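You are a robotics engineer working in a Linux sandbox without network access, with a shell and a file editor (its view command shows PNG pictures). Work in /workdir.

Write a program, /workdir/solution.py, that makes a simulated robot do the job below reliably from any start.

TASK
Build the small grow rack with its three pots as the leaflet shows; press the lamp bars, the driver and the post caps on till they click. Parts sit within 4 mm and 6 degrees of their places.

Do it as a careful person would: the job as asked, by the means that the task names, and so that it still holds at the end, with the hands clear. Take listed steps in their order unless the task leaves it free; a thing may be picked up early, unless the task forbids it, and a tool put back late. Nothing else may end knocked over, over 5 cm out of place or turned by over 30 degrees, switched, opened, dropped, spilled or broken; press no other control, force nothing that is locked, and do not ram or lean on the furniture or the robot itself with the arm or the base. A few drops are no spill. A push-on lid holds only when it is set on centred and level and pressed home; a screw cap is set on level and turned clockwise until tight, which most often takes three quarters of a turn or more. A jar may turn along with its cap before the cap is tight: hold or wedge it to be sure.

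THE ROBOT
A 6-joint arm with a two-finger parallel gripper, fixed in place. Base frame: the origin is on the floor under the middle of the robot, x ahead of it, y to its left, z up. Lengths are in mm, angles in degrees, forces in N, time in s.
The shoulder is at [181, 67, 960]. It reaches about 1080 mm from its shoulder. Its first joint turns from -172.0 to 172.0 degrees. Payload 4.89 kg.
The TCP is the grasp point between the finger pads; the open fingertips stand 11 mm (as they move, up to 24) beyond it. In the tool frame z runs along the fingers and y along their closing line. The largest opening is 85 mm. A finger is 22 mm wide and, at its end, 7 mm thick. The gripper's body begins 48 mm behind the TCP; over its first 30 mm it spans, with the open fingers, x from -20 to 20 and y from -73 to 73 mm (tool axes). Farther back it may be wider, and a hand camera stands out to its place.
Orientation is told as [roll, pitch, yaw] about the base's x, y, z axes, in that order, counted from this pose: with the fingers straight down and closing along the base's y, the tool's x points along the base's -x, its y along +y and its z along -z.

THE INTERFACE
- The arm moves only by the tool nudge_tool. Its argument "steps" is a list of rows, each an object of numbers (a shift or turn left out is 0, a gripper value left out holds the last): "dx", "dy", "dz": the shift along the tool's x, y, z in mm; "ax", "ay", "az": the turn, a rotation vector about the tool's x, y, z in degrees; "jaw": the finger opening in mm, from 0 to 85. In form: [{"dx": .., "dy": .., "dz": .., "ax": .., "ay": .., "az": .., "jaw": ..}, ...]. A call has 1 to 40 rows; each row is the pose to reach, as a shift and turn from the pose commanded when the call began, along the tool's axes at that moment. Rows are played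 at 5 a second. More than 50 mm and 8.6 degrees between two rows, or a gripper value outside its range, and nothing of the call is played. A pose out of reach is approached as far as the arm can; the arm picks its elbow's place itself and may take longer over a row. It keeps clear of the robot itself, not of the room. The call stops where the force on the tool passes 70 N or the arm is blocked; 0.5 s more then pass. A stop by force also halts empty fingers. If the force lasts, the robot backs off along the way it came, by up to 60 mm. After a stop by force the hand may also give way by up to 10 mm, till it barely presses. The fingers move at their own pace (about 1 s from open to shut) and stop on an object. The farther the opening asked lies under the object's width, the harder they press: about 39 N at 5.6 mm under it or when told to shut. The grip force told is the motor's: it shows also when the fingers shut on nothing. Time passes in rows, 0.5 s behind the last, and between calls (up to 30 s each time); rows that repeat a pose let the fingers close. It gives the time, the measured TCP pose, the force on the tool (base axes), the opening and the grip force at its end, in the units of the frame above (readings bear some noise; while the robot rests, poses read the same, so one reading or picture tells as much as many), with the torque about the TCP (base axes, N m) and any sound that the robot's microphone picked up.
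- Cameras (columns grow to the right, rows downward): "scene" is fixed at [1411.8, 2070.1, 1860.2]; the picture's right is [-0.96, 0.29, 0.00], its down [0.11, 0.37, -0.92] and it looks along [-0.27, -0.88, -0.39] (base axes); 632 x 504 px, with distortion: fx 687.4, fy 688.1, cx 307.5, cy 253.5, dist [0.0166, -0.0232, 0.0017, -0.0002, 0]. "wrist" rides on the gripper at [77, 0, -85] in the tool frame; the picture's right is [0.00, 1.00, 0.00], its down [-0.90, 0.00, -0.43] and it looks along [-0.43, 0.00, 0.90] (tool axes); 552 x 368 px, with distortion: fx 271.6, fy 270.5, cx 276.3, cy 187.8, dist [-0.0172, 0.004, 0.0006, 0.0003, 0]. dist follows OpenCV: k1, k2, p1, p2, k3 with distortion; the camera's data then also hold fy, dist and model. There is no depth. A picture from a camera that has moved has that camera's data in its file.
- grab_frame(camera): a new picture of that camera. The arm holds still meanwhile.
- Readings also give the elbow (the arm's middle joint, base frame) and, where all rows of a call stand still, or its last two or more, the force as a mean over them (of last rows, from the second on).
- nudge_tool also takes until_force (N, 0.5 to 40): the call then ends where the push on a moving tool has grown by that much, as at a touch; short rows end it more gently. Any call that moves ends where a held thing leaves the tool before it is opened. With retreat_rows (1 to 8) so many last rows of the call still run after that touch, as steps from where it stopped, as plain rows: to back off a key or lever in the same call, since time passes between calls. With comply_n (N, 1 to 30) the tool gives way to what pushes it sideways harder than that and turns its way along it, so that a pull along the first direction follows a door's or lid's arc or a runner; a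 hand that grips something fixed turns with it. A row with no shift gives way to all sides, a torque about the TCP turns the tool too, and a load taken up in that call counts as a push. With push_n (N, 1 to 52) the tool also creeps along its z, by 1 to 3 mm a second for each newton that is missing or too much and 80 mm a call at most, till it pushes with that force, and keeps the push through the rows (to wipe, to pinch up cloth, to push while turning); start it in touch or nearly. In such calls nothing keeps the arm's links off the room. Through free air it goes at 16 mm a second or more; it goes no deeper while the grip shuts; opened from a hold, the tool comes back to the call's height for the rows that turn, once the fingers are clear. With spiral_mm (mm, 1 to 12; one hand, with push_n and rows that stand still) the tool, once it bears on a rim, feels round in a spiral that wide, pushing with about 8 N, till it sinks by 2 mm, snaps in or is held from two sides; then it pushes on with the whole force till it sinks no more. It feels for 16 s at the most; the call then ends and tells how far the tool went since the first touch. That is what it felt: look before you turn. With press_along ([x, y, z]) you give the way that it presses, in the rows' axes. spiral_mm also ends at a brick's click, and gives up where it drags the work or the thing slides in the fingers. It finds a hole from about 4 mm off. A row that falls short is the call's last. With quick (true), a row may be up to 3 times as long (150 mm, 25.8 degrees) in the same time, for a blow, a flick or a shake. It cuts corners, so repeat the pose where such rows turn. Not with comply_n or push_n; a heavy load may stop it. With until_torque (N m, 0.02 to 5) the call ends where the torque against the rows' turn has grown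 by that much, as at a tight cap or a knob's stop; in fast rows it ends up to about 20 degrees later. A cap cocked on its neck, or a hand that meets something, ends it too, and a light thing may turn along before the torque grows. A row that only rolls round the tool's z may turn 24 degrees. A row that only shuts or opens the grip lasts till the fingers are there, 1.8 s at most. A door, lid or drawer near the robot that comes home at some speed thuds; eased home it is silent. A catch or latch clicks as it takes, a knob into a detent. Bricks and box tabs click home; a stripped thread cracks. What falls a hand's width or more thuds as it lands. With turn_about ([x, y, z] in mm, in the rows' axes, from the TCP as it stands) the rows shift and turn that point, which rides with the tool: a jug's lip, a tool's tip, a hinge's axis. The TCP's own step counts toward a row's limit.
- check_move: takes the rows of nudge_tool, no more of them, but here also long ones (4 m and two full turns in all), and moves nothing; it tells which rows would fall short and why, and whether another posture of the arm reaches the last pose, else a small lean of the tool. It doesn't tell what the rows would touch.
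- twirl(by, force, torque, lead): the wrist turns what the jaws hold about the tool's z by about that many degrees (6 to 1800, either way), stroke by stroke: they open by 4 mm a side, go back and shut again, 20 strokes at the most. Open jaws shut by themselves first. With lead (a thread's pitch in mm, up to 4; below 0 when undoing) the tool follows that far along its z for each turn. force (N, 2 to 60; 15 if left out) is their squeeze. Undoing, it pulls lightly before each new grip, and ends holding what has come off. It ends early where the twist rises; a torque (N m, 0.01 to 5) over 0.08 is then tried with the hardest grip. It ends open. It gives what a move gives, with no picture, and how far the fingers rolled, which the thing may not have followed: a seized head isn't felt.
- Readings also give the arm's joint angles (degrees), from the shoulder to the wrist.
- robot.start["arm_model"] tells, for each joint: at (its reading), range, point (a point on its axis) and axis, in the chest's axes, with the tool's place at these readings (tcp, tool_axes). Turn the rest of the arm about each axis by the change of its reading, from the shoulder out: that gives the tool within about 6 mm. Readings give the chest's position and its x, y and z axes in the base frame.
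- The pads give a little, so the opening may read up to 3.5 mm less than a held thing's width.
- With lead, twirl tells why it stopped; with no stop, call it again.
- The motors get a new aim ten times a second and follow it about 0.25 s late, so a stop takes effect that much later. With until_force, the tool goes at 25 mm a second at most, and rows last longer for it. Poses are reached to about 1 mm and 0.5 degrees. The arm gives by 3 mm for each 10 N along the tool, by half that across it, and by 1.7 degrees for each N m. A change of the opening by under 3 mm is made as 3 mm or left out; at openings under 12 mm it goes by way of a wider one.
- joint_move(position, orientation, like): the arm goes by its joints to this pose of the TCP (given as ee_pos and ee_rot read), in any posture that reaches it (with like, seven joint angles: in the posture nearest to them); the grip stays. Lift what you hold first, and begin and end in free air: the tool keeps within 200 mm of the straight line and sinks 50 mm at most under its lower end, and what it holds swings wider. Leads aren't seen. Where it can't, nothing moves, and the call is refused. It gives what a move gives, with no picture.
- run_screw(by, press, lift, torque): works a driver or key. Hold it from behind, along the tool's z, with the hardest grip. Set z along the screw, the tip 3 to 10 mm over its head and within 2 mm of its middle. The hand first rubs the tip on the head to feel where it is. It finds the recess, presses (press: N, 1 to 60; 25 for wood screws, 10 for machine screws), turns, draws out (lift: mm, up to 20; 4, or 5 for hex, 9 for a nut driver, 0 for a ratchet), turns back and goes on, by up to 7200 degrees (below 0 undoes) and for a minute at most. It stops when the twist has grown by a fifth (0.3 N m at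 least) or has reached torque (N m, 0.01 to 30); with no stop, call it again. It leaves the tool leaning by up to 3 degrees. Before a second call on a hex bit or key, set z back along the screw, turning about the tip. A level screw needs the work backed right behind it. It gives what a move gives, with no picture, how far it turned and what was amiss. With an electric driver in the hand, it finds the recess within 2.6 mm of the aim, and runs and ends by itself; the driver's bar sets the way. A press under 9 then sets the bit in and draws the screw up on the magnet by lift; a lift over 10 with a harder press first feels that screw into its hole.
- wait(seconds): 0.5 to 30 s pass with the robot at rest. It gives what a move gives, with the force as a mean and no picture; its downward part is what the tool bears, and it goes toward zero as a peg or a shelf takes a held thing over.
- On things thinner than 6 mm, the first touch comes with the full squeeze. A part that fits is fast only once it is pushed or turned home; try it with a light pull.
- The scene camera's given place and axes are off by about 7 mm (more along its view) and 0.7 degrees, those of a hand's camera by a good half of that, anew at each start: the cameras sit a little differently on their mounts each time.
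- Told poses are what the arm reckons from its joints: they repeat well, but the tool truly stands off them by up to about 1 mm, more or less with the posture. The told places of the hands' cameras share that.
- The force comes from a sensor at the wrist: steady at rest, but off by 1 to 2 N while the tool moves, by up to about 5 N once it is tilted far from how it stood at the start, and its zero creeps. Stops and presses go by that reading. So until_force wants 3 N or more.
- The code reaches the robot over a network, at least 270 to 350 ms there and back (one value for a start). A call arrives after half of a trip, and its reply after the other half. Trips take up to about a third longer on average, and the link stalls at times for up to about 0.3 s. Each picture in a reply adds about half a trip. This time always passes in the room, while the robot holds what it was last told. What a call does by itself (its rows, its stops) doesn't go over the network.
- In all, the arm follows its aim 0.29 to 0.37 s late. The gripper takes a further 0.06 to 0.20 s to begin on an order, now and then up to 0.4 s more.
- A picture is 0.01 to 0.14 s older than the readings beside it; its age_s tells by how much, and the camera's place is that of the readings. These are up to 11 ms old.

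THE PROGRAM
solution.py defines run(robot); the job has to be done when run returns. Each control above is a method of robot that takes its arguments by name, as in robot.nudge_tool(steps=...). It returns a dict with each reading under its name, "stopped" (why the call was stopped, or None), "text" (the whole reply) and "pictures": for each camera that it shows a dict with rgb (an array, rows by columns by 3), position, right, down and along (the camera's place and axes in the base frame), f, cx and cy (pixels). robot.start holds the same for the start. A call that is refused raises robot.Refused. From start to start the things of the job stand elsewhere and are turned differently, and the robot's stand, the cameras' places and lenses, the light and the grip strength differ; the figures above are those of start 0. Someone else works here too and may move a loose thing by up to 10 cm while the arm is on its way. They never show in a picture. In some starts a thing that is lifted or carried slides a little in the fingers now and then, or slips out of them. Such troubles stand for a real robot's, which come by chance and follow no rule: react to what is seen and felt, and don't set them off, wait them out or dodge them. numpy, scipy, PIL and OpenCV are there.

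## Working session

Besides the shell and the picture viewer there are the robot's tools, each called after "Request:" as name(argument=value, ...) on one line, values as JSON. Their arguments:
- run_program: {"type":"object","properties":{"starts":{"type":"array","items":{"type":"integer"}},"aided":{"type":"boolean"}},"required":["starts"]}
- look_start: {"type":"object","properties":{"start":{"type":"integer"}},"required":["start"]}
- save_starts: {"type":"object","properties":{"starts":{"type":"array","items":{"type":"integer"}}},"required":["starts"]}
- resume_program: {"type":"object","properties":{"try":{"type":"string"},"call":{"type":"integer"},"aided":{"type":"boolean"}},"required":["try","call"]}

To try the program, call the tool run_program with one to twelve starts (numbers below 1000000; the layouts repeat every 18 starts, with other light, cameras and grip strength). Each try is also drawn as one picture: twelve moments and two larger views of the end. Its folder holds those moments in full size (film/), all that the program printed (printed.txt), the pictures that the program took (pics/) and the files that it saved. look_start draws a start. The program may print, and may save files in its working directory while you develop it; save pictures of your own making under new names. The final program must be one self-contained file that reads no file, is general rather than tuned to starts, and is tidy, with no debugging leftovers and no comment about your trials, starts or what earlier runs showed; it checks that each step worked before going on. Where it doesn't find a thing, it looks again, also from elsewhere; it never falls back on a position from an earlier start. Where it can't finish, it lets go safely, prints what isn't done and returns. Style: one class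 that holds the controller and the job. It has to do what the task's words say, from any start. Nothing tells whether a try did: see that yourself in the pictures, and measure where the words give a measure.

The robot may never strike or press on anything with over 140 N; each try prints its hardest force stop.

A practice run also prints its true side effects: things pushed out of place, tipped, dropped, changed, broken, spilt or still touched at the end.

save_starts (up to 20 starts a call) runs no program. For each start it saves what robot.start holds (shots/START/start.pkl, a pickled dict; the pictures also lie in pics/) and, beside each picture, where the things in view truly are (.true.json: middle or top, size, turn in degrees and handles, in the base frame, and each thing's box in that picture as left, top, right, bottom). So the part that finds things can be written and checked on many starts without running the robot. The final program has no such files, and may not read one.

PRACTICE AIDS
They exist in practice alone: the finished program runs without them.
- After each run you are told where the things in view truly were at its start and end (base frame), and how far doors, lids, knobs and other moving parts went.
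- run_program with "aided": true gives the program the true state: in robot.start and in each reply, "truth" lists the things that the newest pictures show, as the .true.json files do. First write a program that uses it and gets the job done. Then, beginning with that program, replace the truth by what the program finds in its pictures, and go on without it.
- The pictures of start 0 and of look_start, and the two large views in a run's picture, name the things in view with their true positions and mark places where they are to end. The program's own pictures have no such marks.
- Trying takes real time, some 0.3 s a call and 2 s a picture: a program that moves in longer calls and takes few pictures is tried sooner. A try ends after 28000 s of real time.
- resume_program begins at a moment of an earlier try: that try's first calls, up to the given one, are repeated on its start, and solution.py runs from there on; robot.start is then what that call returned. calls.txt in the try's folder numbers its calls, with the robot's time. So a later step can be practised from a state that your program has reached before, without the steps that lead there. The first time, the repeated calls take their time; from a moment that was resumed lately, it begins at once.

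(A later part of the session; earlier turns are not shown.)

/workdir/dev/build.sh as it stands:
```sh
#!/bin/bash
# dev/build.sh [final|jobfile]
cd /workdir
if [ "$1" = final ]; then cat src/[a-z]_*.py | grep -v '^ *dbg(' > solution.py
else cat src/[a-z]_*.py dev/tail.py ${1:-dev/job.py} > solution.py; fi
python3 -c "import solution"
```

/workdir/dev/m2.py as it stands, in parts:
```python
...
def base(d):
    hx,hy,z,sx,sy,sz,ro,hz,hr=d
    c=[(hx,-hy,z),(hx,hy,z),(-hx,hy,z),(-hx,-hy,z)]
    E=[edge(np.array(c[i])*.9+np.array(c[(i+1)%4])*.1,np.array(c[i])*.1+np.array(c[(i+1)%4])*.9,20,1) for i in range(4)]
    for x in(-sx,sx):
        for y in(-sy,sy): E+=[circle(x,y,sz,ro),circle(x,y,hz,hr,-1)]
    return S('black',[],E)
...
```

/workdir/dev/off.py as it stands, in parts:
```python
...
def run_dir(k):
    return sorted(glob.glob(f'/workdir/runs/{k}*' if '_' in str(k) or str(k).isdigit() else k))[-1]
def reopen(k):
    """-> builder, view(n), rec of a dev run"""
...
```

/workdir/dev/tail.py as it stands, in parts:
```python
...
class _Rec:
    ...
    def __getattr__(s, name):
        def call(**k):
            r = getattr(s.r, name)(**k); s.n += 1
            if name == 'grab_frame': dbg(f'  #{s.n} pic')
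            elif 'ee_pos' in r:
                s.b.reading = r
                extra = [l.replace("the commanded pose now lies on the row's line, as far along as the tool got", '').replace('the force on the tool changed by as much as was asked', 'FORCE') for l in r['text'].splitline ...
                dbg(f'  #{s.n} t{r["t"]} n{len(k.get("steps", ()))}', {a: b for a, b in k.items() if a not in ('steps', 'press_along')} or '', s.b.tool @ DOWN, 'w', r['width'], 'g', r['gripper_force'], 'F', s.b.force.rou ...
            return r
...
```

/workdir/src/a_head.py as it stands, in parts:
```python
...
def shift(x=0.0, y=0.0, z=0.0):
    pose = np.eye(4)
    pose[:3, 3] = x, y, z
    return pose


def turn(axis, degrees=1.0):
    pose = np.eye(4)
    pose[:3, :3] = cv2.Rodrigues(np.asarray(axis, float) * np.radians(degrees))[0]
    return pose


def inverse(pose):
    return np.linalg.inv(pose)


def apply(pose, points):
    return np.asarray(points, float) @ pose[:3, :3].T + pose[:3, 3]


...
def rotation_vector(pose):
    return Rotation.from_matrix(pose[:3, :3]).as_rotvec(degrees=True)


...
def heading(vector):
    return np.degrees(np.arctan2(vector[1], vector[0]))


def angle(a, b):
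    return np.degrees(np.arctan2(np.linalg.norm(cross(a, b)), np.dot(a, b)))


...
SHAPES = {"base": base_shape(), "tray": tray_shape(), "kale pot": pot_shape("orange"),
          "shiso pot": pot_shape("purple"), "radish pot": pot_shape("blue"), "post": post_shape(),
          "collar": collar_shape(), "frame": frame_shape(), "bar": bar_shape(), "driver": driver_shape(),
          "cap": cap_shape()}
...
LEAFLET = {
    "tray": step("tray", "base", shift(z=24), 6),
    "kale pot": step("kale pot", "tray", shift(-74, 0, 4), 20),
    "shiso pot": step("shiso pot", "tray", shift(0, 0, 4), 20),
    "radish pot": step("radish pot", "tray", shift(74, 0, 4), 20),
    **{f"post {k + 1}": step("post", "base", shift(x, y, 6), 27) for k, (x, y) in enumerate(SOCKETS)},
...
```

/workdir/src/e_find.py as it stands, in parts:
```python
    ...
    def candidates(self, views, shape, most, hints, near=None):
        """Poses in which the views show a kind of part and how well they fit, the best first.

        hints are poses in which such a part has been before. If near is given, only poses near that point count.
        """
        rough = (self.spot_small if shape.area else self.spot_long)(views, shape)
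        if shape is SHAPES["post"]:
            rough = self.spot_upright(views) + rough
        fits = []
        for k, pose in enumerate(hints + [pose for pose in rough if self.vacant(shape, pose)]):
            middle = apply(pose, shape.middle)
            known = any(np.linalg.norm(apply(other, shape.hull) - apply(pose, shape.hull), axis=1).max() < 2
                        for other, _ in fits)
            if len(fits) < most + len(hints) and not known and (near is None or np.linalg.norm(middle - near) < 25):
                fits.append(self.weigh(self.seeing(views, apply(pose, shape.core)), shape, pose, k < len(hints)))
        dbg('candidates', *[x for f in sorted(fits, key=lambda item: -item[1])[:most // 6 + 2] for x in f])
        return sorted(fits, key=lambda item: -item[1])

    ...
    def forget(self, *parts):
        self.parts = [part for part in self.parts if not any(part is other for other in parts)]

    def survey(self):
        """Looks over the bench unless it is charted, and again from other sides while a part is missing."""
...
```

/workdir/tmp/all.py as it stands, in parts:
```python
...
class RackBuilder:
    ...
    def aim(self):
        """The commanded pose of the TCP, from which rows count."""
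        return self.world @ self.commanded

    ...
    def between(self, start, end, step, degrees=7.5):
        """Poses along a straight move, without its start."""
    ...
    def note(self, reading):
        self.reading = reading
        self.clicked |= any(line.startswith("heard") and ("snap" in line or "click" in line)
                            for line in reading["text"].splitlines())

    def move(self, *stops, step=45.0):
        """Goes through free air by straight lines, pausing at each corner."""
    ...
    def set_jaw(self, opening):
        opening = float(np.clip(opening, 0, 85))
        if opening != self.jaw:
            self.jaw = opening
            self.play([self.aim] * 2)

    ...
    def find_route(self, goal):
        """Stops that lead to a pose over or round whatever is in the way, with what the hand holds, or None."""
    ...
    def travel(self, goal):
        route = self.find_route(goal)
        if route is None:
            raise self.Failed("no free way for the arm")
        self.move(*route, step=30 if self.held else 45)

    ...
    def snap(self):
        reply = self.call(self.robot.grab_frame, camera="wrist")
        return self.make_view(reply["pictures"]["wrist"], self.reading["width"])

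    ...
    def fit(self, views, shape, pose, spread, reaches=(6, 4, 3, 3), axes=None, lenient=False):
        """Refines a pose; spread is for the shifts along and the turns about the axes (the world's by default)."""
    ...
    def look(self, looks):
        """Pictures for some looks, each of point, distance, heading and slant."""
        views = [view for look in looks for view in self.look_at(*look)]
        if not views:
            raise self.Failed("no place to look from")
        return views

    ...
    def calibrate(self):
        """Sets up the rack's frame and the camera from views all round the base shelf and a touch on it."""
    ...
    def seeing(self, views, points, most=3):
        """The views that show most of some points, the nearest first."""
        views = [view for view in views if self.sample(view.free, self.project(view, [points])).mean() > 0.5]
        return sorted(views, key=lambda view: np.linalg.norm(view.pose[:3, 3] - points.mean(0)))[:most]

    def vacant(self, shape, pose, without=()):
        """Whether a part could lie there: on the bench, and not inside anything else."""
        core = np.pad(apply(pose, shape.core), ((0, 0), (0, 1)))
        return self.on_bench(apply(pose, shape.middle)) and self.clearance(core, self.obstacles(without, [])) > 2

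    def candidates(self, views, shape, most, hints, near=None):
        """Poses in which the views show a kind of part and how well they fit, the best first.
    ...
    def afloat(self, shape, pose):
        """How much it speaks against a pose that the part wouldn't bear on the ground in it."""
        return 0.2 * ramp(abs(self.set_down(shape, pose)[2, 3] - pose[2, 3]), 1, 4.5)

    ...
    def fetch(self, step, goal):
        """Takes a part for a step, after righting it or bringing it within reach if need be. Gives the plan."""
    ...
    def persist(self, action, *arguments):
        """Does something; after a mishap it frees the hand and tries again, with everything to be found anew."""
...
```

```bash
cd /workdir; for s in 12 14 2 5 7 16; do echo "== $s"; sed -n '/DROPPED post/,$p' runs/037_start$s/log.txt | grep -h -E "DROPPED post|INSPECT post|TROUBLE|CHECK post" | cut -c1-140 | sed 's/TROUBLE//; s/INSPECT post/I/; s/the post isn.t where it was seen/notthere/; s/the fingers missed the post/missed/; s/no post is to be seen/none/' | head -22| tr '\n' ';'; echo; done
cat > tmp/ends.py <<'EOF'
exec(open('dev/off.py').read())
T={12:[(656,-73,769,107),(870,-198,748,-40)],14:[(794,-226,784,-13),(803,-281,778,107)],2:[(794,-358,754,-3)],5:[(669,-99,756,-36)],7:[(677,-134,756,54),(817,-360,772,157)],16:[(578,-190,756,-47)]}
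ims=[]
for s,ps in T.items():
    b,view,R=reopen(f'037_start{s}')
    print(s,[(apply(b.world,p[:3]).round(),(p[3]+135)%180) for p in ps])
    v=view(sorted(R['views'])[-1]); ims.append(np.clip(v.rgb,0,255).astype(np.uint8)[:,:,::-1])
cv2.imwrite('tmp/a.png',np.vstack([np.hstack(ims[:3]),np.hstack(ims[3:])]))
EOF
python3 tmp/ends.py
```

```text
== 12
DROPPED post [-156.7 64.5 64.9|-0.0 0.0 90.1]; drop post;I [-215.0 0.0 0.0|0.0 0.0 0.0];CHECK post [135.0 62.0 6.0|-0.0 -0.0 90.0] [134.7 62.7 5.3|0.1 -0.3 90.0] 0.8 [133.3 61.9 5.2|0.6 -0.0 90.1] 0.78;I [-215.0 -65.0 0.0|0.0 0.0 0.0];DROPPED post [-127.4 -64.8 64.7|-0.0 0.1 90.0]; drop post;I [-215.0 -130.0 0.0|0.0 0.0 0.0];CHECK post [135.2 -61.7 6.0|0.0 -0.0 90.0] [136.0 -61.8 5.7|-0.3 -0.0 90.0] 0.84 [136.6 -62.0 5.6|-0.5 -0.0 91.0] 0.85; none; none; notthere;I [-215.0 -130.0 0.0|0.0 0.0 0.0]; missed;I [-215.0 -130.0 0.0|0.0 0.0 0.0]; missed;I [-215.0 -130.0 0.0|0.0 0.0 0.0]; missed;I [-215.0 -130.0 0.0|0.0 0.0 0.0]; missed;
== 14
DROPPED post [-154.8 46.4 53.5|0.0 0.0 89.9]; drop post;I [-215.0 -65.0 0.0|0.0 0.0 0.0]; missed;I [-215.0 -130.0 0.0|0.0 0.0 0.0];CHECK post [-134.8 62.0 6.0|0.0 -0.0 89.9] [-134.8 61.8 5.6|-0.1 0.0 89.9] 0.81 [-134.6 61.6 5.5|-0.2 0.2 89.9] 0.81; notthere; notthere;I [-215.0 -130.0 0.0|0.0 0.0 0.0]; missed;I [-215.0 -65.0 0.0|0.0 0.0 0.0]; missed;I [-215.0 -65.0 0.0|0.0 0.0 0.0]; missed; notthere;I [-138.5 69.0 -0.0|-0.0 0.0 0.0]; the post won't go into its place;
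== 2
DROPPED post [-215.3 64.9 64.1|0.1 0.0 90.1]; drop post;I [-215.0 65.0 0.0|0.0 0.0 0.0];CHECK post [135.1 62.1 6.0|0.0 -0.0 90.0] [134.5 62.7 5.5|0.0 -0.1 90.0] 0.82 [135.0 63.6 5.5|-0.2 -0.5 89.9] 0.82;I [-215.0 -65.0 0.0|0.0 0.0 0.0];CHECK post [134.9 -62.0 6.0|0.0 -0.0 90.0] [135.4 -62.0 5.8|-0.3 0.1 90.0] 0.84 [135.8 -62.0 5.8|-0.5 0.1 91.2] 0.84;I [-215.0 0.0 0.0|0.0 0.0 0.0];DROPPED post [-155.0 46.8 53.6|0.0 -0.0 89.9]; drop post; notthere;I [-215.0 -130.0 0.0|0.0 0.0 0.0];CHECK post [-135.0 62.7 6.0|0.0 -0.0 89.8] [-135.4 62.5 5.4|-0.0 -0.3 89.8] 0.83 [-135.6 62.7 5.4|0.0 -0.4 89.9] 0.84; none; none; notthere; notthere; notthere; notthere;I [-215.0 -65.0 0.0|0.0 0.0 0.0]; missed;
== 5
DROPPED post [-156.6 -64.8 65.2|-0.0 0.0 90.0]; drop post;I [-215.0 0.0 0.0|0.0 0.0 0.0];CHECK post [135.3 -62.5 6.0|0.0 -0.0 89.9] [135.7 -62.6 5.3|-0.4 0.3 89.9] 0.78 [136.2 -62.8 5.2|-0.6 0.4 89.8] 0.78;I [-215.0 -130.0 0.0|0.0 0.0 0.0];CHECK post [-134.9 61.9 6.0|0.0 -0.0 89.9] [-135.0 62.5 5.3|-0.0 0.1 89.9] 0.77 [-138.5 64.1 5.5|1.3 -0.5 89.3] 0.75; none; notthere; notthere;I [-215.0 -130.0 0.0|0.0 0.0 0.0]; missed;I [-215.0 -130.0 0.0|0.0 0.0 0.0]; missed;I [-144.2 66.8 -0.0|0.0 -0.0 -0.0]; the post won't go into its place;I [-148.1 -77.9 21.2|-158.1 84.4 113.4];CHECK post [-135.2 -61.6 6.0|0.0 0.0 45.0] [-135.2 -60.9 5.2|0.3 0.1 45.0] 0.81 [-135.3 -60.7 5.3|0.4 0.1 44.7] 0.8; the collar isn't where it was seen; drop collar; drop collar; the collar doesn't sit in its place; the collar isn't where it was seen;
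== 7
DROPPED post [-215.1 64.8 64.3|-0.0 0.0 90.0]; drop post;I [-215.0 65.0 0.0|0.0 0.0 0.0];CHECK post [135.2 61.7 6.0|0.0 -0.0 90.0] [135.4 61.4 5.7|0.1 -0.1 90.0] 0.83 [135.5 61.7 5.8|0.0 -0.3 90.1] 0.82;I [-215.0 -65.0 0.0|0.0 0.0 0.0];CHECK post [135.6 -62.9 6.0|0.0 -0.0 90.0] [135.9 -63.1 5.4|-0.2 0.2 90.0] 0.86 [136.1 -63.1 5.4|-0.3 0.2 89.9] 0.85;I [-215.0 0.0 0.0|0.0 0.0 0.0];DROPPED post [-154.8 46.3 53.7|0.0 -0.0 89.9]; drop post;I [-215.0 -130.0 0.0|0.0 0.0 0.0];CHECK post [-134.7 61.6 6.0|0.0 -0.0 89.9] [-134.7 62.5 5.4|0.0 -0.3 89.9] 0.85 [-134.8 62.8 5.4|0.1 -0.4 89.8] 0.85; none; notthere; notthere;I [-215.0 -65.0 0.0|0.0 0.0 0.0]; missed;I [-215.0 -65.0 0.0|0.0 0.0 0.0]; missed;I [-142.2 69.1 0.0|-0.0 -0.0 0.0]; the post won't go into its place;I [-215.0 -65.0 0.0|0.0 0.0 0.0]; missed;
== 16
DROPPED post [-127.6 -64.9 65.5|0.0 0.0 90.0]; drop post; notthere; notthere; notthere;I [-140.7 -107.3 6.2|-80.9 85.1 -81.1]; the post can't be taken; notthere;I [-215.0 -65.0 0.0|0.0 0.0 0.0]; missed;
12 [(array([-42., -85.,  21.]), 62), (array([-106.,  155.,   -0.]), 95)]
14 [(array([-131.,   22.,   37.]), 122), (array([-98.,  67.,  31.]), 62)]
2 [(array([-138.,  115.,    6.]), 132)]
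5 [(array([ -84., -106.,    8.]), 99)]
7 [(array([-164., -176.,    7.]), 9), (array([-102.,   82.,   23.]), 112)]
16 [(array([ -55., -107.,    8.]), 88)]
```

View /workdir/tmp/a.png

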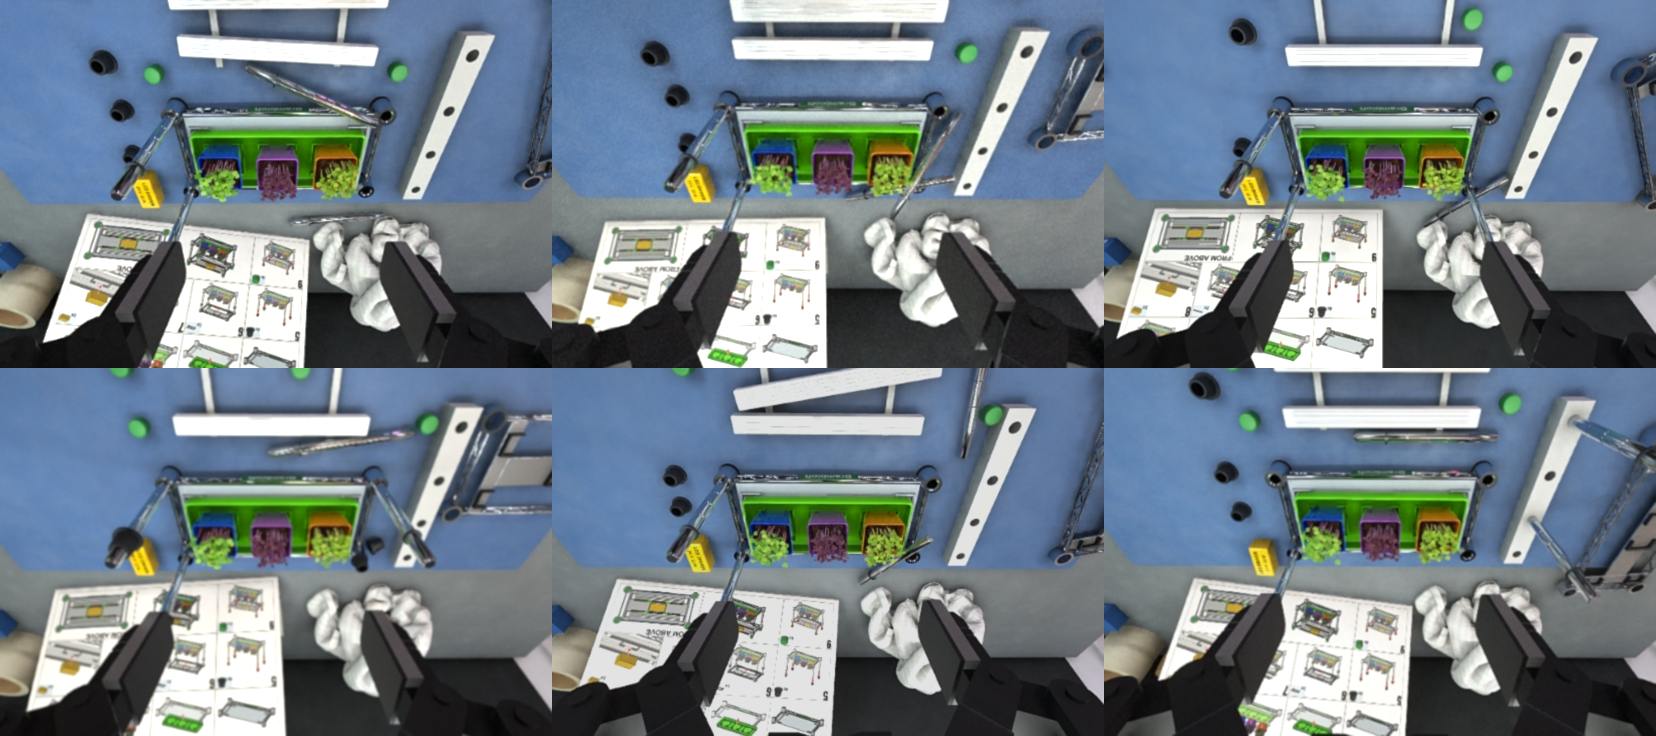

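```bash
cd /workdir; cat >> dev/off.py <<'EOF'
import re
def surveys(k):
    """[(pic numbers, line no)] of each survey of a dev run"""
    out=[];cur=[]
    for i,l in enumerate(open(run_dir(k)+'/log.txt').read().splitlines()):
        m=re.match(r'  #(\d+) pic',l)
        if m: cur.append(int(m[1]))
        elif l.startswith('parts'): out.append(cur); cur=[]
        elif l.startswith(('TROUBLE','CHECK','DOWN','PUT','INSPECT')): cur=[]
    return out
EOF
cat > tmp/df.py <<'EOF'
exec(open('dev/off.py').read())
ims=[]
for run,i in (('037_start12',-2),('037_start14',2),('037_start2',-2),('037_start16',-2)):
    b,view,R=reopen(run); S=surveys(run); print(run,[len(s) for s in S])
    ref=[view(n) for n in S[1][-6:]]; vs=[view(n) for n in S[i][:6]]
    print([round(float(np.abs(a.pose-c.pose)[:3,3].max()),2) for a,c in zip(ref,vs)])
    for k in (2,3,5):
        d=np.linalg.norm(vs[k].rgb-ref[k].rgb,axis=2)
        ims.append(cv2.resize(np.clip(d*4,0,255).astype(np.uint8),None,fx=.8,fy=.8,interpolation=cv2.INTER_AREA))
cv2.imwrite('tmp/a.png',np.vstack([np.hstack(ims[k:k+3]) for k in range(0,12,3)]))
EOF
python3 tmp/df.py
```

```text
037_start12 [15, 15, 15, 15, 15, 15, 10, 6, 6]
[883.22, 519.1, 135.99, 200.73, 811.97, 293.35]
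037_start14 [15, 15, 6, 6, 15, 6, 6, 6, 6]
[916.46, 519.84, 137.94, 192.97, 810.68, 292.71]
037_start2 [24, 15, 15, 15, 15, 15, 6, 6, 6, 6]
[888.47, 462.51, 140.28, 198.51, 808.32, 338.26]
037_start16 [15, 10, 15, 10, 15, 6, 6]
[839.92, 269.17, 459.66, 222.85, 412.73, 258.74]
```

View /workdir/tmp/a.png

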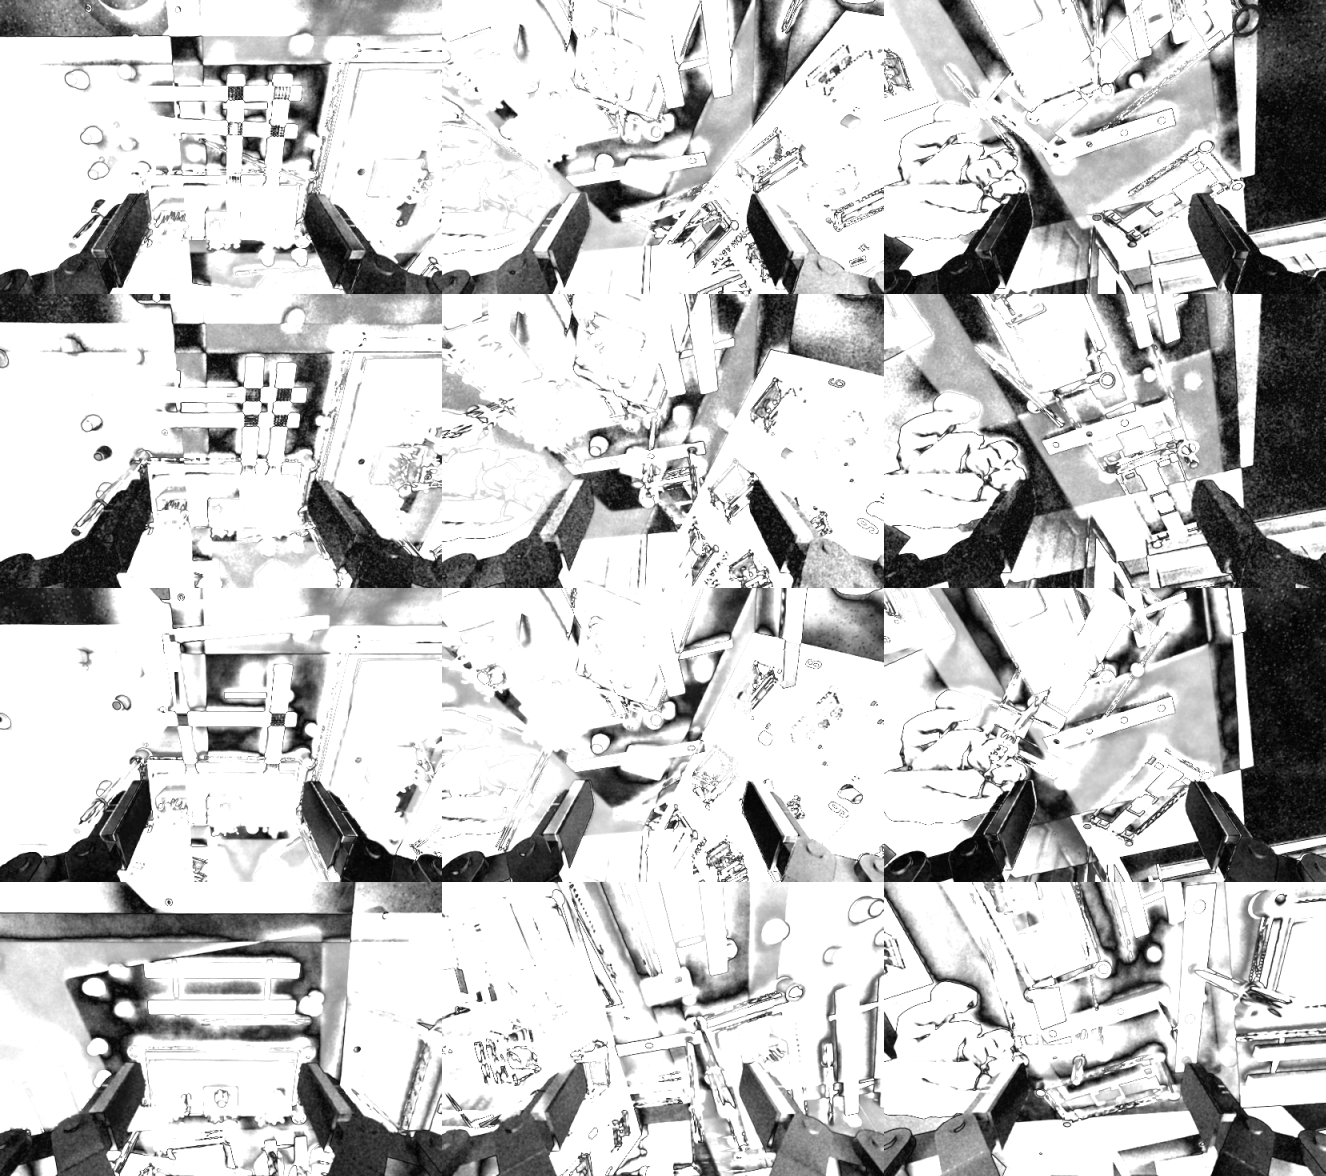

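```bash
cd /workdir; cat > tmp/df.py <<'EOF'
exec(open('dev/off.py').read())
ims=[]
for run,i in (('037_start12',-2),('037_start14',2),('037_start2',-2),('037_start16',-2)):
    b,view,R=reopen(run); S=surveys(run)
    ref=[view(n) for n in S[0][9:15]]; vs=[view(n) for n in S[i][:6]]
    print([round(float(np.abs(a.pose-c.pose)[:3,3].max()),2) for a,c in zip(ref,vs)])
    for k in (2,3,5):
        d=np.linalg.norm(vs[k].rgb-ref[k].rgb,axis=2)
        ims.append(cv2.resize(np.clip(d*3,0,255).astype(np.uint8),None,fx=.7,fy=.7,interpolation=cv2.INTER_AREA))
cv2.imwrite('tmp/a.png',np.vstack([np.hstack(ims[k:k+3]) for k in range(0,12,3)]))
EOF
python3 tmp/df.py
```

```text
[1.01, 0.56, 0.91, 1.2, 1.97, 1.2]
[2.41, 0.55, 1.09, 0.51, 1.53, 0.79]
[2.64, 1.13, 1.23, 0.64, 1.62, 0.85]
[1.7, 0.6, 1.07, 0.86, 0.98, 0.28]
```

View /workdir/tmp/a.png

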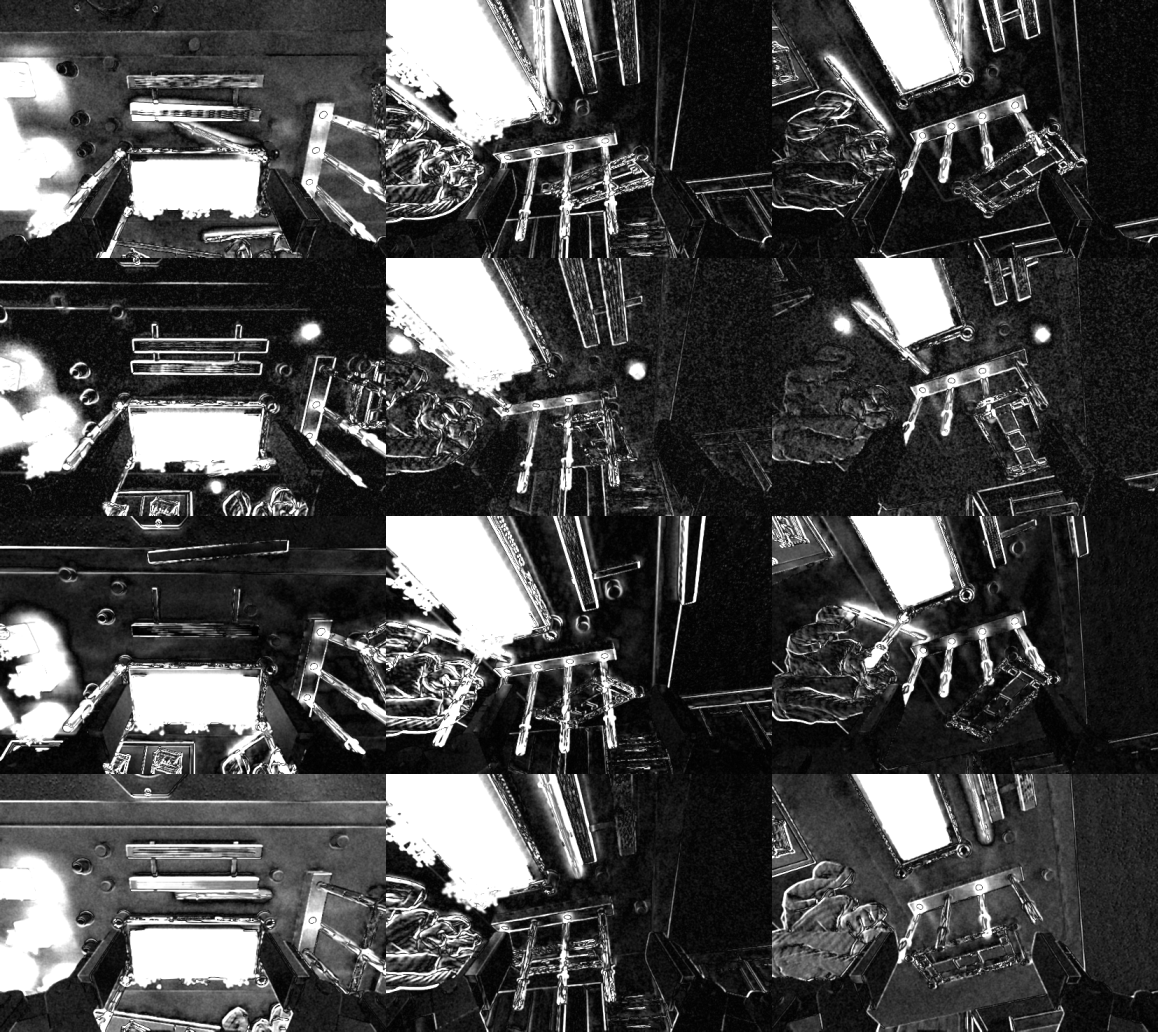

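```bash
cd /workdir; cat > tmp/cases.py <<'EOF'
exec(open('dev/off.py').read())
import multiprocessing as mp
CASES=[('037_start12',4,[(656,-73,769),(870,-198,748)]),('037_start14',1,[(803,-281,778)]),('037_start2',4,[(794,-358,754)]),('037_start5',3,[(669,-99,756)]),('037_start7',4,[(817,-360,772)]),('037_start16',2,[(578,-190,756)]),('035_start4',3,[(993,-325,754)])]
sh=SHAPES['post']
def rod(c,yaw,tilt): return shift(*c)@turn(Z,yaw)@turn(Y,90-tilt)@shift(z=-87)
def one(case):
    run,i,cs=case; b,view,R=reopen(run); S=surveys(run); i=max(k for k in range(i+1) if len(S[k])>=15 and k)
    vs=[view(n) for n in S[i]]; b.parts=[p for p in b.parts if p.built_in or p.name!='post']; out=[]
    for c in cs:
        c=apply(b.world,c); best=[]
        for yaw in range(0,360,6):
            for tilt in (-16,-8,0,8,16):
                p=rod(c,yaw,tilt); f,met=b.fit(b.seeing(vs,apply(p,sh.core),4),sh,p,(.5,.5,.5,4,4,3),(5,3),lenient=True); best.append((met,f))
        met,f=max(best,key=lambda t:t[0]); out.append(f)
        use=b.seeing(vs,apply(f,sh.core))
        print(run,i,c.round(),'yaw',round(heading(f[:3,2])),'tilt',round(90-angle(f[:3,2],Z)),'lenient',round(met,2),'weigh',round(b.fit(use,sh,f,(6,6,3,2,2,6),(7,4,3,3))[1],2),'afloat',round(b.afloat(sh,f),2),b.vacant(sh,f),len(use),flush=True)
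    cand=b.candidates(vs,sh,24,[]); print('   top',[(apply(p,sh.middle).round().tolist(),round(m,2)) for p,m in cand[:3]])
    return run,S[i],out
if __name__=='__main__':
    with mp.Pool(2) as P: pickle.dump(P.map(one,CASES,1),open('tmp/posts.pkl','wb'))
EOF
export OMP_NUM_THREADS=1 OPENBLAS_NUM_THREADS=1; time python3 tmp/cases.py 2>&1 | sed 's/np.float64//g'
```

```text
037_start14 1 [-98.  67.  31.] yaw 31 tilt -17 lenient 0.69 weigh 0.49 afloat 0.0 True 3
037_start12 4 [-42. -85.  21.] yaw -20 tilt -8 lenient 0.69 weigh 0.46 afloat 0.03 True 3
037_start12 4 [-106.  155.   -0.] yaw 5 tilt 1 lenient 0.65 weigh 0.37 afloat 0.0 True 3
   top [([-449.0, -104.0, 8.0], (0.24)), ([-461.0, -107.0, 8.0], (0.22)), ([-481.0, -112.0, 8.0], (0.21))]
037_start2 4 [-138.  115.    6.] yaw 48 tilt -5 lenient 0.71 weigh 0.51 afloat 0.0 True 3
   top [([26.0, -111.0, 14.0], (0.44)), ([43.0, -197.0, 87.0], (0.41)), ([167.0, 181.0, -2.0], (0.4))]
037_start5 2 [ -84. -106.    8.] yaw 6 tilt 7 lenient 0.57 weigh 0.51 afloat 0.2 False 3
   top [([-139.0, 116.0, 4.0], (0.38)), ([-129.0, 127.0, 3.0], (0.3)), ([-461.0, -25.0, 7.0], (0.2))]
037_start7 3 [-102.   82.   23.] yaw 60 tilt -17 lenient 0.67 weigh 0.54 afloat 0.0 True 3
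   top [([201.0, 177.0, -3.0], (0.44)), ([119.0, 188.0, -2.0], (0.38)), ([33.0, -198.0, 87.0], (0.37))]
035_start4 3 [-202.  132.    6.] yaw 115 tilt 2 lenient 0.6 weigh 0.46 afloat 0.16 True 3
   top [([-122.0, -115.0, 8.0], (0.48)), ([-83.0, -109.0, 7.0], (0.43)), ([-95.0, -110.0, 7.0], (0.41))]
037_start16 2 [ -55. -107.    8.] yaw 0 tilt 0 lenient 0.77 weigh 0.64 afloat 0.0 True 3
   top [([-53.0, -108.0, 8.0], (0.63)), ([-85.0, -107.0, 8.0], (0.47)), ([186.0, 184.0, -4.0], (0.36))]
   top [([-204.0, 135.0, 3.0], (0.37)), ([265.0, 164.0, -2.0], (0.37)), ([31.0, -198.0, 87.0], (0.32))]
real	0m33.103s
user	1m1.913s
sys	0m0.769s
```

```bash
cd /workdir; cat > dev/job_posts.py <<'EOF'

POST_LOOKS = ((-170, -110, 90, 15), (-150, 0, 170, 30), (-60, 110, 160, 20), (40, -90, 90, 15), (0, 120, 20, 20), (-170, 90, 60, 25), (-120, -40, 10, 25))
def job(b, rec):
    rng = np.random.default_rng(int(rec.start['pictures']['wrist']['rgb'].sum()))
    b.calibrate(); b.survey(); data = []
    for label, step in list(LEAFLET.items())[:4]: b.done[label] = b.persist(b.build_in, step)
    ref = b.look(((x, y, 0), 330, az, sl) for x, y, az, sl in POST_LOOKS)
    for k, (label, step) in enumerate(list(LEAFLET.items())[4:8]):
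        if k < 2 and rng.random() < 0.5:
            b.done[label] = b.persist(b.build_in, step); continue
        goal = b.base.pose @ step.place
        plan = b.fetch(step, goal); part = b.held
        route = b.find_route(shift(z=52) @ plan.end @ inverse(part.grip))
        poses, start = [], b.aim
        for stop in route:
            poses += b.between(start, stop, 30) + [stop]; start = stop
        j = min(int(rng.integers(3, 8)), len(poses) - 3); poses = poses[:j + 3]
        steps = [inverse(b.aim) @ pose for pose in poses]
        rows = [dict(zip(("dx", "dy", "dz", "ax", "ay", "az", "jaw"), map(float, (*s[:3, 3], *rotation_vector(s), 0 if i < j else 22)))) for i, s in enumerate(steps)]
        b.note(b.robot.nudge_tool(steps=rows)); b.commanded = inverse(b.world) @ b.tool; b.jaw = 22
        b.held = None; b.forget(part); b.move(shift(z=250 - b.aim[2, 3]) @ b.aim); b.set_jaw(85)
        now, truth = [], {}
        for v in ref:
            try: b.travel(v.tool)
            except b.Failed: continue
            now.append((v.n, b.snap().n))
            if v is ref[1] or v is ref[4] or v is ref[0]:
                for t in rec.r.grab_frame(camera='scene')['truth'] if 0 else rec.last['truth']:
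                    if 'chrome post' in t['name']: truth[tuple(t['centre'])] = t
        data.append((now, list(truth.values())))
        _pk.dump(data, open('posts.pkl', 'wb'))
EOF
sed -i "s/r = getattr(s.r, name)(\*\*k); s.n += 1/r = s.last = getattr(s.r, name)(**k); s.n += 1/" dev/tail.py; sed -i 's/^            rough = self.spot_upright(views) + rough/            rough = rough/' src/e_find.py; dev/build.sh dev/job_posts.py
```

```text
(no output)
```

Request:
run_program(starts=[21,22,24,28,33,35], aided=true)

```text
start 21: the program ran to its end; ended at 520 s after 239 calls; force stops 0; side effects: none; picture: runs/038_start21/film.png
truly, at the start (base frame, mm): drip tray middle [363.0, -557.0, 756.0], turned -36.0 degrees; kale pot middle [528.0, -507.0, 780.0], turned 86.0 degrees; shiso pot middle [309.0, -366.0, 780.0], turned 159.0 degrees; radish pot middle [452.0, -385.0, 780.0], turned -137.0 degrees; chrome post middle [746.0, 11.0, 835.0], turned -135.0 degrees; tapered collar middle [412.0, -253.0, 758.0], turned -135.0 degrees; chrome post middle [792.0, -35.0, 835.0], turned -135.0 degrees; tapered collar middle [445.0, -223.0, 758.0], turned 59.0 degrees; chrome post middle [838.0, -81.0, 835.0], turned -135.0 degrees; tapered collar middle [496.0, -338.0, 758.0], turned -135.0 degrees; chrome post middle [884.0, -127.0, 835.0], turned -135.0 degrees; tapered collar middle [385.0, -347.0, 758.0], turned 24.0 degrees; lamp frame middle [940.0, 119.0, 760.0], turned 13.0 degrees; lamp bar middle [594.0, -141.0, 763.0], turned -135.0 degrees; lamp bar middle [555.0, -103.0, 763.0], turned -135.0 degrees; clip-on driver middle [573.0, -421.0, 762.0], turned 30.0 degrees
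truly, at the end (base frame, mm): drip tray middle [685.0, -233.0, 782.0], turned 45.0 degrees; kale pot middle [737.0, -183.0, 808.0], turned 46.0 degrees; shiso pot middle [685.0, -232.0, 808.0], turned -135.0 degrees; radish pot middle [633.0, -285.0, 808.0], turned -45.0 degrees; chrome post middle [677.0, -100.0, 756.0], turned 146.0 degrees; tapered collar middle [412.0, -253.0, 758.0], turned -135.0 degrees; chrome post middle [546.0, -285.0, 841.0], turned -136.0 degrees; tapered collar middle [445.0, -223.0, 758.0], turned 59.0 degrees; chrome post middle [813.0, -222.0, 772.0], turned 104.0 degrees; tapered collar middle [496.0, -338.0, 758.0], turned -135.0 degrees; chrome post middle [720.0, -341.0, 756.0], turned 149.0 degrees; tapered collar middle [385.0, -347.0, 758.0], turned 24.0 degrees; lamp frame middle [940.0, 119.0, 760.0], turned 13.0 degrees; lamp bar middle [593.0, -141.0, 763.0], turned -134.0 degrees; lamp bar middle [555.0, -103.0, 763.0], turned -135.0 degrees; clip-on driver middle [573.0, -421.0, 762.0], turned 30.0 degrees

start 22: the program ran to its end; ended at 508 s after 235 calls; force stops 0; side effects: none; picture: runs/038_start22/film.png
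truly, at the start (base frame, mm): drip tray middle [464.0, -673.0, 758.0], turned 105.0 degrees; kale pot middle [587.0, -608.0, 780.0], turned -138.0 degrees; shiso pot middle [436.0, -470.0, 780.0], turned 40.0 degrees; radish pot middle [538.0, -547.0, 780.0], turned 106.0 degrees; chrome post middle [817.0, -131.0, 835.0], turned -135.0 degrees; tapered collar middle [482.0, -395.0, 758.0], turned -135.0 degrees; chrome post middle [863.0, -177.0, 835.0], turned -135.0 degrees; tapered collar middle [538.0, -433.0, 758.0], turned 55.0 degrees; chrome post middle [909.0, -223.0, 835.0], turned -135.0 degrees; tapered collar middle [567.0, -479.0, 758.0], turned -135.0 degrees; chrome post middle [955.0, -269.0, 835.0], turned -135.0 degrees; tapered collar middle [610.0, -522.0, 758.0], turned -135.0 degrees; lamp frame middle [1022.0, -22.0, 760.0], turned 134.0 degrees; lamp bar middle [665.0, -283.0, 763.0], turned -135.0 degrees; lamp bar middle [626.0, -244.0, 763.0], turned -135.0 degrees; clip-on driver middle [658.0, -573.0, 762.0], turned -45.0 degrees
truly, at the end (base frame, mm): drip tray middle [757.0, -376.0, 782.0], turned -135.0 degrees; kale pot middle [808.0, -326.0, 808.0], turned -135.0 degrees; shiso pot middle [755.0, -375.0, 808.0], turned -45.0 degrees; radish pot middle [704.0, -427.0, 808.0], turned 45.0 degrees; chrome post middle [742.0, -207.0, 759.0], turned -38.0 degrees; tapered collar middle [482.0, -395.0, 758.0], turned -135.0 degrees; chrome post middle [617.0, -426.0, 841.0], turned -135.0 degrees; tapered collar middle [538.0, -433.0, 758.0], turned 55.0 degrees; chrome post middle [897.0, -371.0, 769.0], turned -125.0 degrees; tapered collar middle [567.0, -479.0, 758.0], turned -135.0 degrees; chrome post middle [705.0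, -514.0, 841.0], turned -135.0 degrees; tapered collar middle [610.0, -522.0, 758.0], turned -135.0 degrees; lamp frame middle [1022.0, -22.0, 760.0], turned 134.0 degrees; lamp bar middle [661.0, -279.0, 763.0], turned -130.0 degrees; lamp bar middle [626.0, -244.0, 763.0], turned -135.0 degrees; clip-on driver middle [658.0, -573.0, 762.0], turned -45.0 degrees

start 24: the program ran to its end; ended at 537 s after 247 calls; force stops 0; side effects: none; picture: runs/038_start24/film.png
truly, at the start (base frame, mm): drip tray middle [263.0, -628.0, 758.0], turned -47.0 degrees; kale pot middle [376.0, -600.0, 780.0], turned -151.0 degrees; shiso pot middle [248.0, -397.0, 780.0], turned -65.0 degrees; radish pot middle [327.0, -472.0, 780.0], turned -41.0 degrees; chrome post middle [640.0, -96.0, 835.0], turned -135.0 degrees; tapered collar middle [311.0, -325.0, 758.0], turned -27.0 degrees; chrome post middle [686.0, -142.0, 835.0], turned -135.0 degrees; tapered collar middle [187.0, -433.0, 758.0], turned -152.0 degrees; chrome post middle [732.0, -188.0, 835.0], turned -135.0 degrees; tapered collar middle [357.0, -531.0, 758.0], turned 29.0 degrees; chrome post middle [778.0, -234.0, 835.0], turned -135.0 degrees; lamp frame middle [816.0, 22.0, 760.0], turned -74.0 degrees; lamp bar middle [488.0, -248.0, 763.0], turned -135.0 degrees; lamp bar middle [454.0, -116.0, 750.0], turned -136.0 degrees; clip-on driver middle [481.0, -538.0, 762.0], turned -45.0 degrees; post cap middle [366.0, -355.0, 756.0], turned -25.0 degrees
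truly, at the end (base frame, mm): drip tray middle [580.0, -339.0, 782.0], turned 45.0 degrees; kale pot middle [633.0, -289.0, 808.0], turned -134.0 degrees; shiso pot middle [580.0, -340.0, 808.0], turned 45.0 degrees; radish pot middle [527.0, -390.0, 808.0], turned 45.0 degrees; chrome post middle [577.0, -197.0, 756.0], turned 127.0 degrees; tapered collar middle [311.0, -325.0, 758.0], turned -27.0 degrees; chrome post middle [535.0, -142.0, 756.0], turned -96.0 degrees; tapered collar middle [187.0, -433.0, 758.0], turned -152.0 degrees; chrome post middle [727.0, -313.0, 766.0], turned 145.0 degrees; tapered collar middle [357.0, -531.0, 758.0], turned 29.0 degrees; chrome post middle [528.0, -479.0, 841.0], turned -135.0 degrees; tapered collar middle [286.0, -518.0, 758.0], turned -135.0 degrees; lamp frame middle [816.0, 22.0, 760.0], turned -74.0 degrees; lamp bar middle [486.0, -246.0, 763.0], turned -134.0 degrees; lamp bar middle [452.0, -113.0, 750.0], turned -137.0 degrees; clip-on driver middle [481.0, -538.0, 762.0], turned -45.0 degrees

start 28: the program ran to its end; ended at 506 s after 235 calls; force stops 0; side effects: none; picture: runs/038_start28/film.png
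truly, at the start (base frame, mm): drip tray middle [447.0, -611.0, 758.0], turned 0.0 degrees; kale pot middle [587.0, -537.0, 780.0], turned -138.0 degrees; shiso pot middle [460.0, -410.0, 780.0], turned -135.0 degrees; radish pot middle [524.0, -452.0, 780.0], turned -150.0 degrees; chrome post middle [817.0, -60.0, 835.0], turned -135.0 degrees; tapered collar middle [457.0, -304.0, 758.0], turned -144.0 degrees; chrome post middle [863.0, -106.0, 835.0], turned -135.0 degrees; tapered collar middle [525.0, -366.0, 758.0], turned -135.0 degrees; chrome post middle [909.0, -152.0, 835.0], turned -135.0 degrees; tapered collar middle [361.0, -429.0, 758.0], turned 158.0 degrees; chrome post middle [955.0, -198.0, 835.0], turned -135.0 degrees; tapered collar middle [587.0, -412.0, 758.0], turned -47.0 degrees; lamp frame middle [1029.0, -1.0, 760.0], turned -153.0 degrees; lamp bar middle [665.0, -212.0, 763.0], turned -135.0 degrees; lamp bar middle [725.0, -71.0, 760.0], turned 52.0 degrees; clip-on driver middle [665.0, -515.0, 762.0], turned -41.0 degrees
truly, at the end (base frame, mm): drip tray middle [757.0, -304.0, 782.0], turned 45.0 degrees; kale pot middle [809.0, -254.0, 808.0], turned -135.0 degrees; shiso pot middle [756.0, -303.0, 808.0], turned 135.0 degrees; radish pot middle [704.0, -355.0, 808.0], turned 135.0 degrees; chrome post middle [729.0, -164.0, 761.0], turned -62.0 degrees; tapered collar middle [457.0, -304.0, 758.0], turned -144.0 degrees; chrome post middle [617.0, -356.0, 841.0], turned -135.0 degrees; tapered collar middle [525.0, -366.0, 758.0], turned -135.0 degrees; chrome post middle [884.0, -296.0, 771.0], turned 154.0 degrees; tapered collar middle [361.0, -429.0, 758.0], turned 158.0 degrees; chrome post middle [705.0, -444.0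, 841.0], turned -136.0 degrees; tapered collar middle [587.0, -412.0, 758.0], turned -46.0 degrees; lamp frame middle [1029.0, -1.0, 760.0], turned -153.0 degrees; lamp bar middle [663.0, -211.0, 763.0], turned -133.0 degrees; lamp bar middle [725.0, -71.0, 760.0], turned 52.0 degrees; clip-on driver middle [665.0, -515.0, 762.0], turned -41.0 degrees

start 33: the program ran to its end; ended at 513 s after 239 calls; force stops 0; side effects: none; picture: runs/038_start33/film.png
truly, at the start (base frame, mm): drip tray middle [331.0, -659.0, 757.0], turned -98.0 degrees; kale pot middle [481.0, -573.0, 780.0], turned -138.0 degrees; shiso pot middle [313.0, -383.0, 780.0], turned 61.0 degrees; radish pot middle [417.0, -509.0, 780.0], turned -132.0 degrees; chrome post middle [711.0, -95.0, 835.0], turned -135.0 degrees; tapered collar middle [363.0, -299.0, 756.0], turned -34.0 degrees; chrome post middle [757.0, -141.0, 835.0], turned -135.0 degrees; tapered collar middle [414.0, -359.0, 758.0], turned 79.0 degrees; chrome post middle [803.0, -187.0, 835.0], turned -135.0 degrees; tapered collar middle [370.0, -433.0, 758.0], turned -9.0 degrees; chrome post middle [849.0, -233.0, 835.0], turned -135.0 degrees; tapered collar middle [327.0, -468.0, 758.0], turned 178.0 degrees; lamp frame middle [882.0, -22.0, 760.0], turned 162.0 degrees; lamp bar middle [546.0, -252.0, 763.0], turned 51.0 degrees; lamp bar middle [520.0, -209.0, 763.0], turned -135.0 degrees; clip-on driver middle [483.0, -459.0, 762.0], turned -76.0 degrees
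truly, at the end (base frame, mm): drip tray middle [652.0, -340.0, 782.0], turned 45.0 degrees; kale pot middle [703.0, -291.0, 808.0], turned -135.0 degrees; shiso pot middle [651.0, -340.0, 808.0], turned 135.0 degrees; radish pot middle [599.0, -391.0, 808.0], turned -45.0 degrees; chrome post middle [640.0, -185.0, 756.0], turned 152.0 degrees; tapered collar middle [363.0, -299.0, 756.0], turned -34.0 degrees; chrome post middle [511.0, -391.0, 841.0], turned -135.0 degrees; tapered collar middle [414.0, -359.0, 758.0], turned 79.0 degrees; chrome post middle [778.0, -322.0, 775.0], turned -171.0 degrees; tapered collar middle [370.0, -433.0, 758.0], turned -9.0 degrees; chrome post middle [768.0, -433.0, 748.0], turned 128.0 degrees; tapered collar middle [327.0, -468.0, 758.0], turned 178.0 degrees; lamp frame middle [882.0, -22.0, 760.0], turned 162.0 degrees; lamp bar middle [546.0, -252.0, 763.0], turned 51.0 degrees; lamp bar middle [520.0, -209.0, 763.0], turned -135.0 degrees; clip-on driver middle [483.0, -459.0, 762.0], turned -76.0 degrees

start 35: the program ran to its end; ended at 507 s after 246 calls; force stops 0; side effects: none; picture: runs/038_start35/film.png
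truly, at the start (base frame, mm): drip tray middle [344.0, -646.0, 758.0], turned 141.0 degrees; kale pot middle [470.0, -599.0, 780.0], turned 22.0 degrees; shiso pot middle [334.0, -407.0, 780.0], turned -140.0 degrees; radish pot middle [417.0, -509.0, 780.0], turned -132.0 degrees; chrome post middle [711.0, -95.0, 835.0], turned -135.0 degrees; tapered collar middle [376.0, -359.0, 758.0], turned -135.0 degrees; chrome post middle [757.0, -141.0, 835.0], turned -135.0 degrees; tapered collar middle [419.0, -402.0, 758.0], turned -135.0 degrees; chrome post middle [803.0, -187.0, 835.0], turned -135.0 degrees; chrome post middle [849.0, -233.0, 835.0], turned -135.0 degrees; tapered collar middle [503.0, -486.0, 758.0], turned -135.0 degrees; lamp frame middle [859.0, -60.0, 760.0], turned -45.0 degrees; lamp bar middle [559.0, -247.0, 763.0], turned -135.0 degrees; lamp bar middle [448.0, -202.0, 748.0], turned -136.0 degrees; clip-on driver middle [568.0, -561.0, 762.0], turned 20.0 degrees; post cap middle [453.0, -361.0, 756.0], turned -135.0 degrees
truly, at the end (base frame, mm): drip tray middle [651.0, -339.0, 782.0], turned -135.0 degrees; kale pot middle [704.0, -288.0, 808.0], turned 45.0 degrees; shiso pot middle [651.0, -339.0, 808.0], turned 135.0 degrees; radish pot middle [600.0, -391.0, 808.0], turned 135.0 degrees; chrome post middle [639.0, -201.0, 756.0], turned -43.0 degrees; tapered collar middle [376.0, -359.0, 758.0], turned -135.0 degrees; chrome post middle [511.0, -391.0, 841.0], turned -135.0 degrees; tapered collar middle [419.0, -402.0, 758.0], turned -135.0 degrees; chrome post middle [851.0, -342.0, 748.0], turned -40.0 degrees; tapered collar middle [291.0, -489.0, 758.0], turned 77.0 degrees; chrome post middle [799.0, -431.0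, 748.0], turned 139.0 degrees; tapered collar middle [503.0, -486.0, 758.0], turned -135.0 degrees; lamp frame middle [859.0, -60.0, 760.0], turned -45.0 degrees; lamp bar middle [559.0, -247.0, 763.0], turned -135.0 degrees; lamp bar middle [448.0, -202.0, 748.0], turned -136.0 degrees; clip-on driver middle [568.0, -561.0, 762.0], turned 20.0 degrees
```

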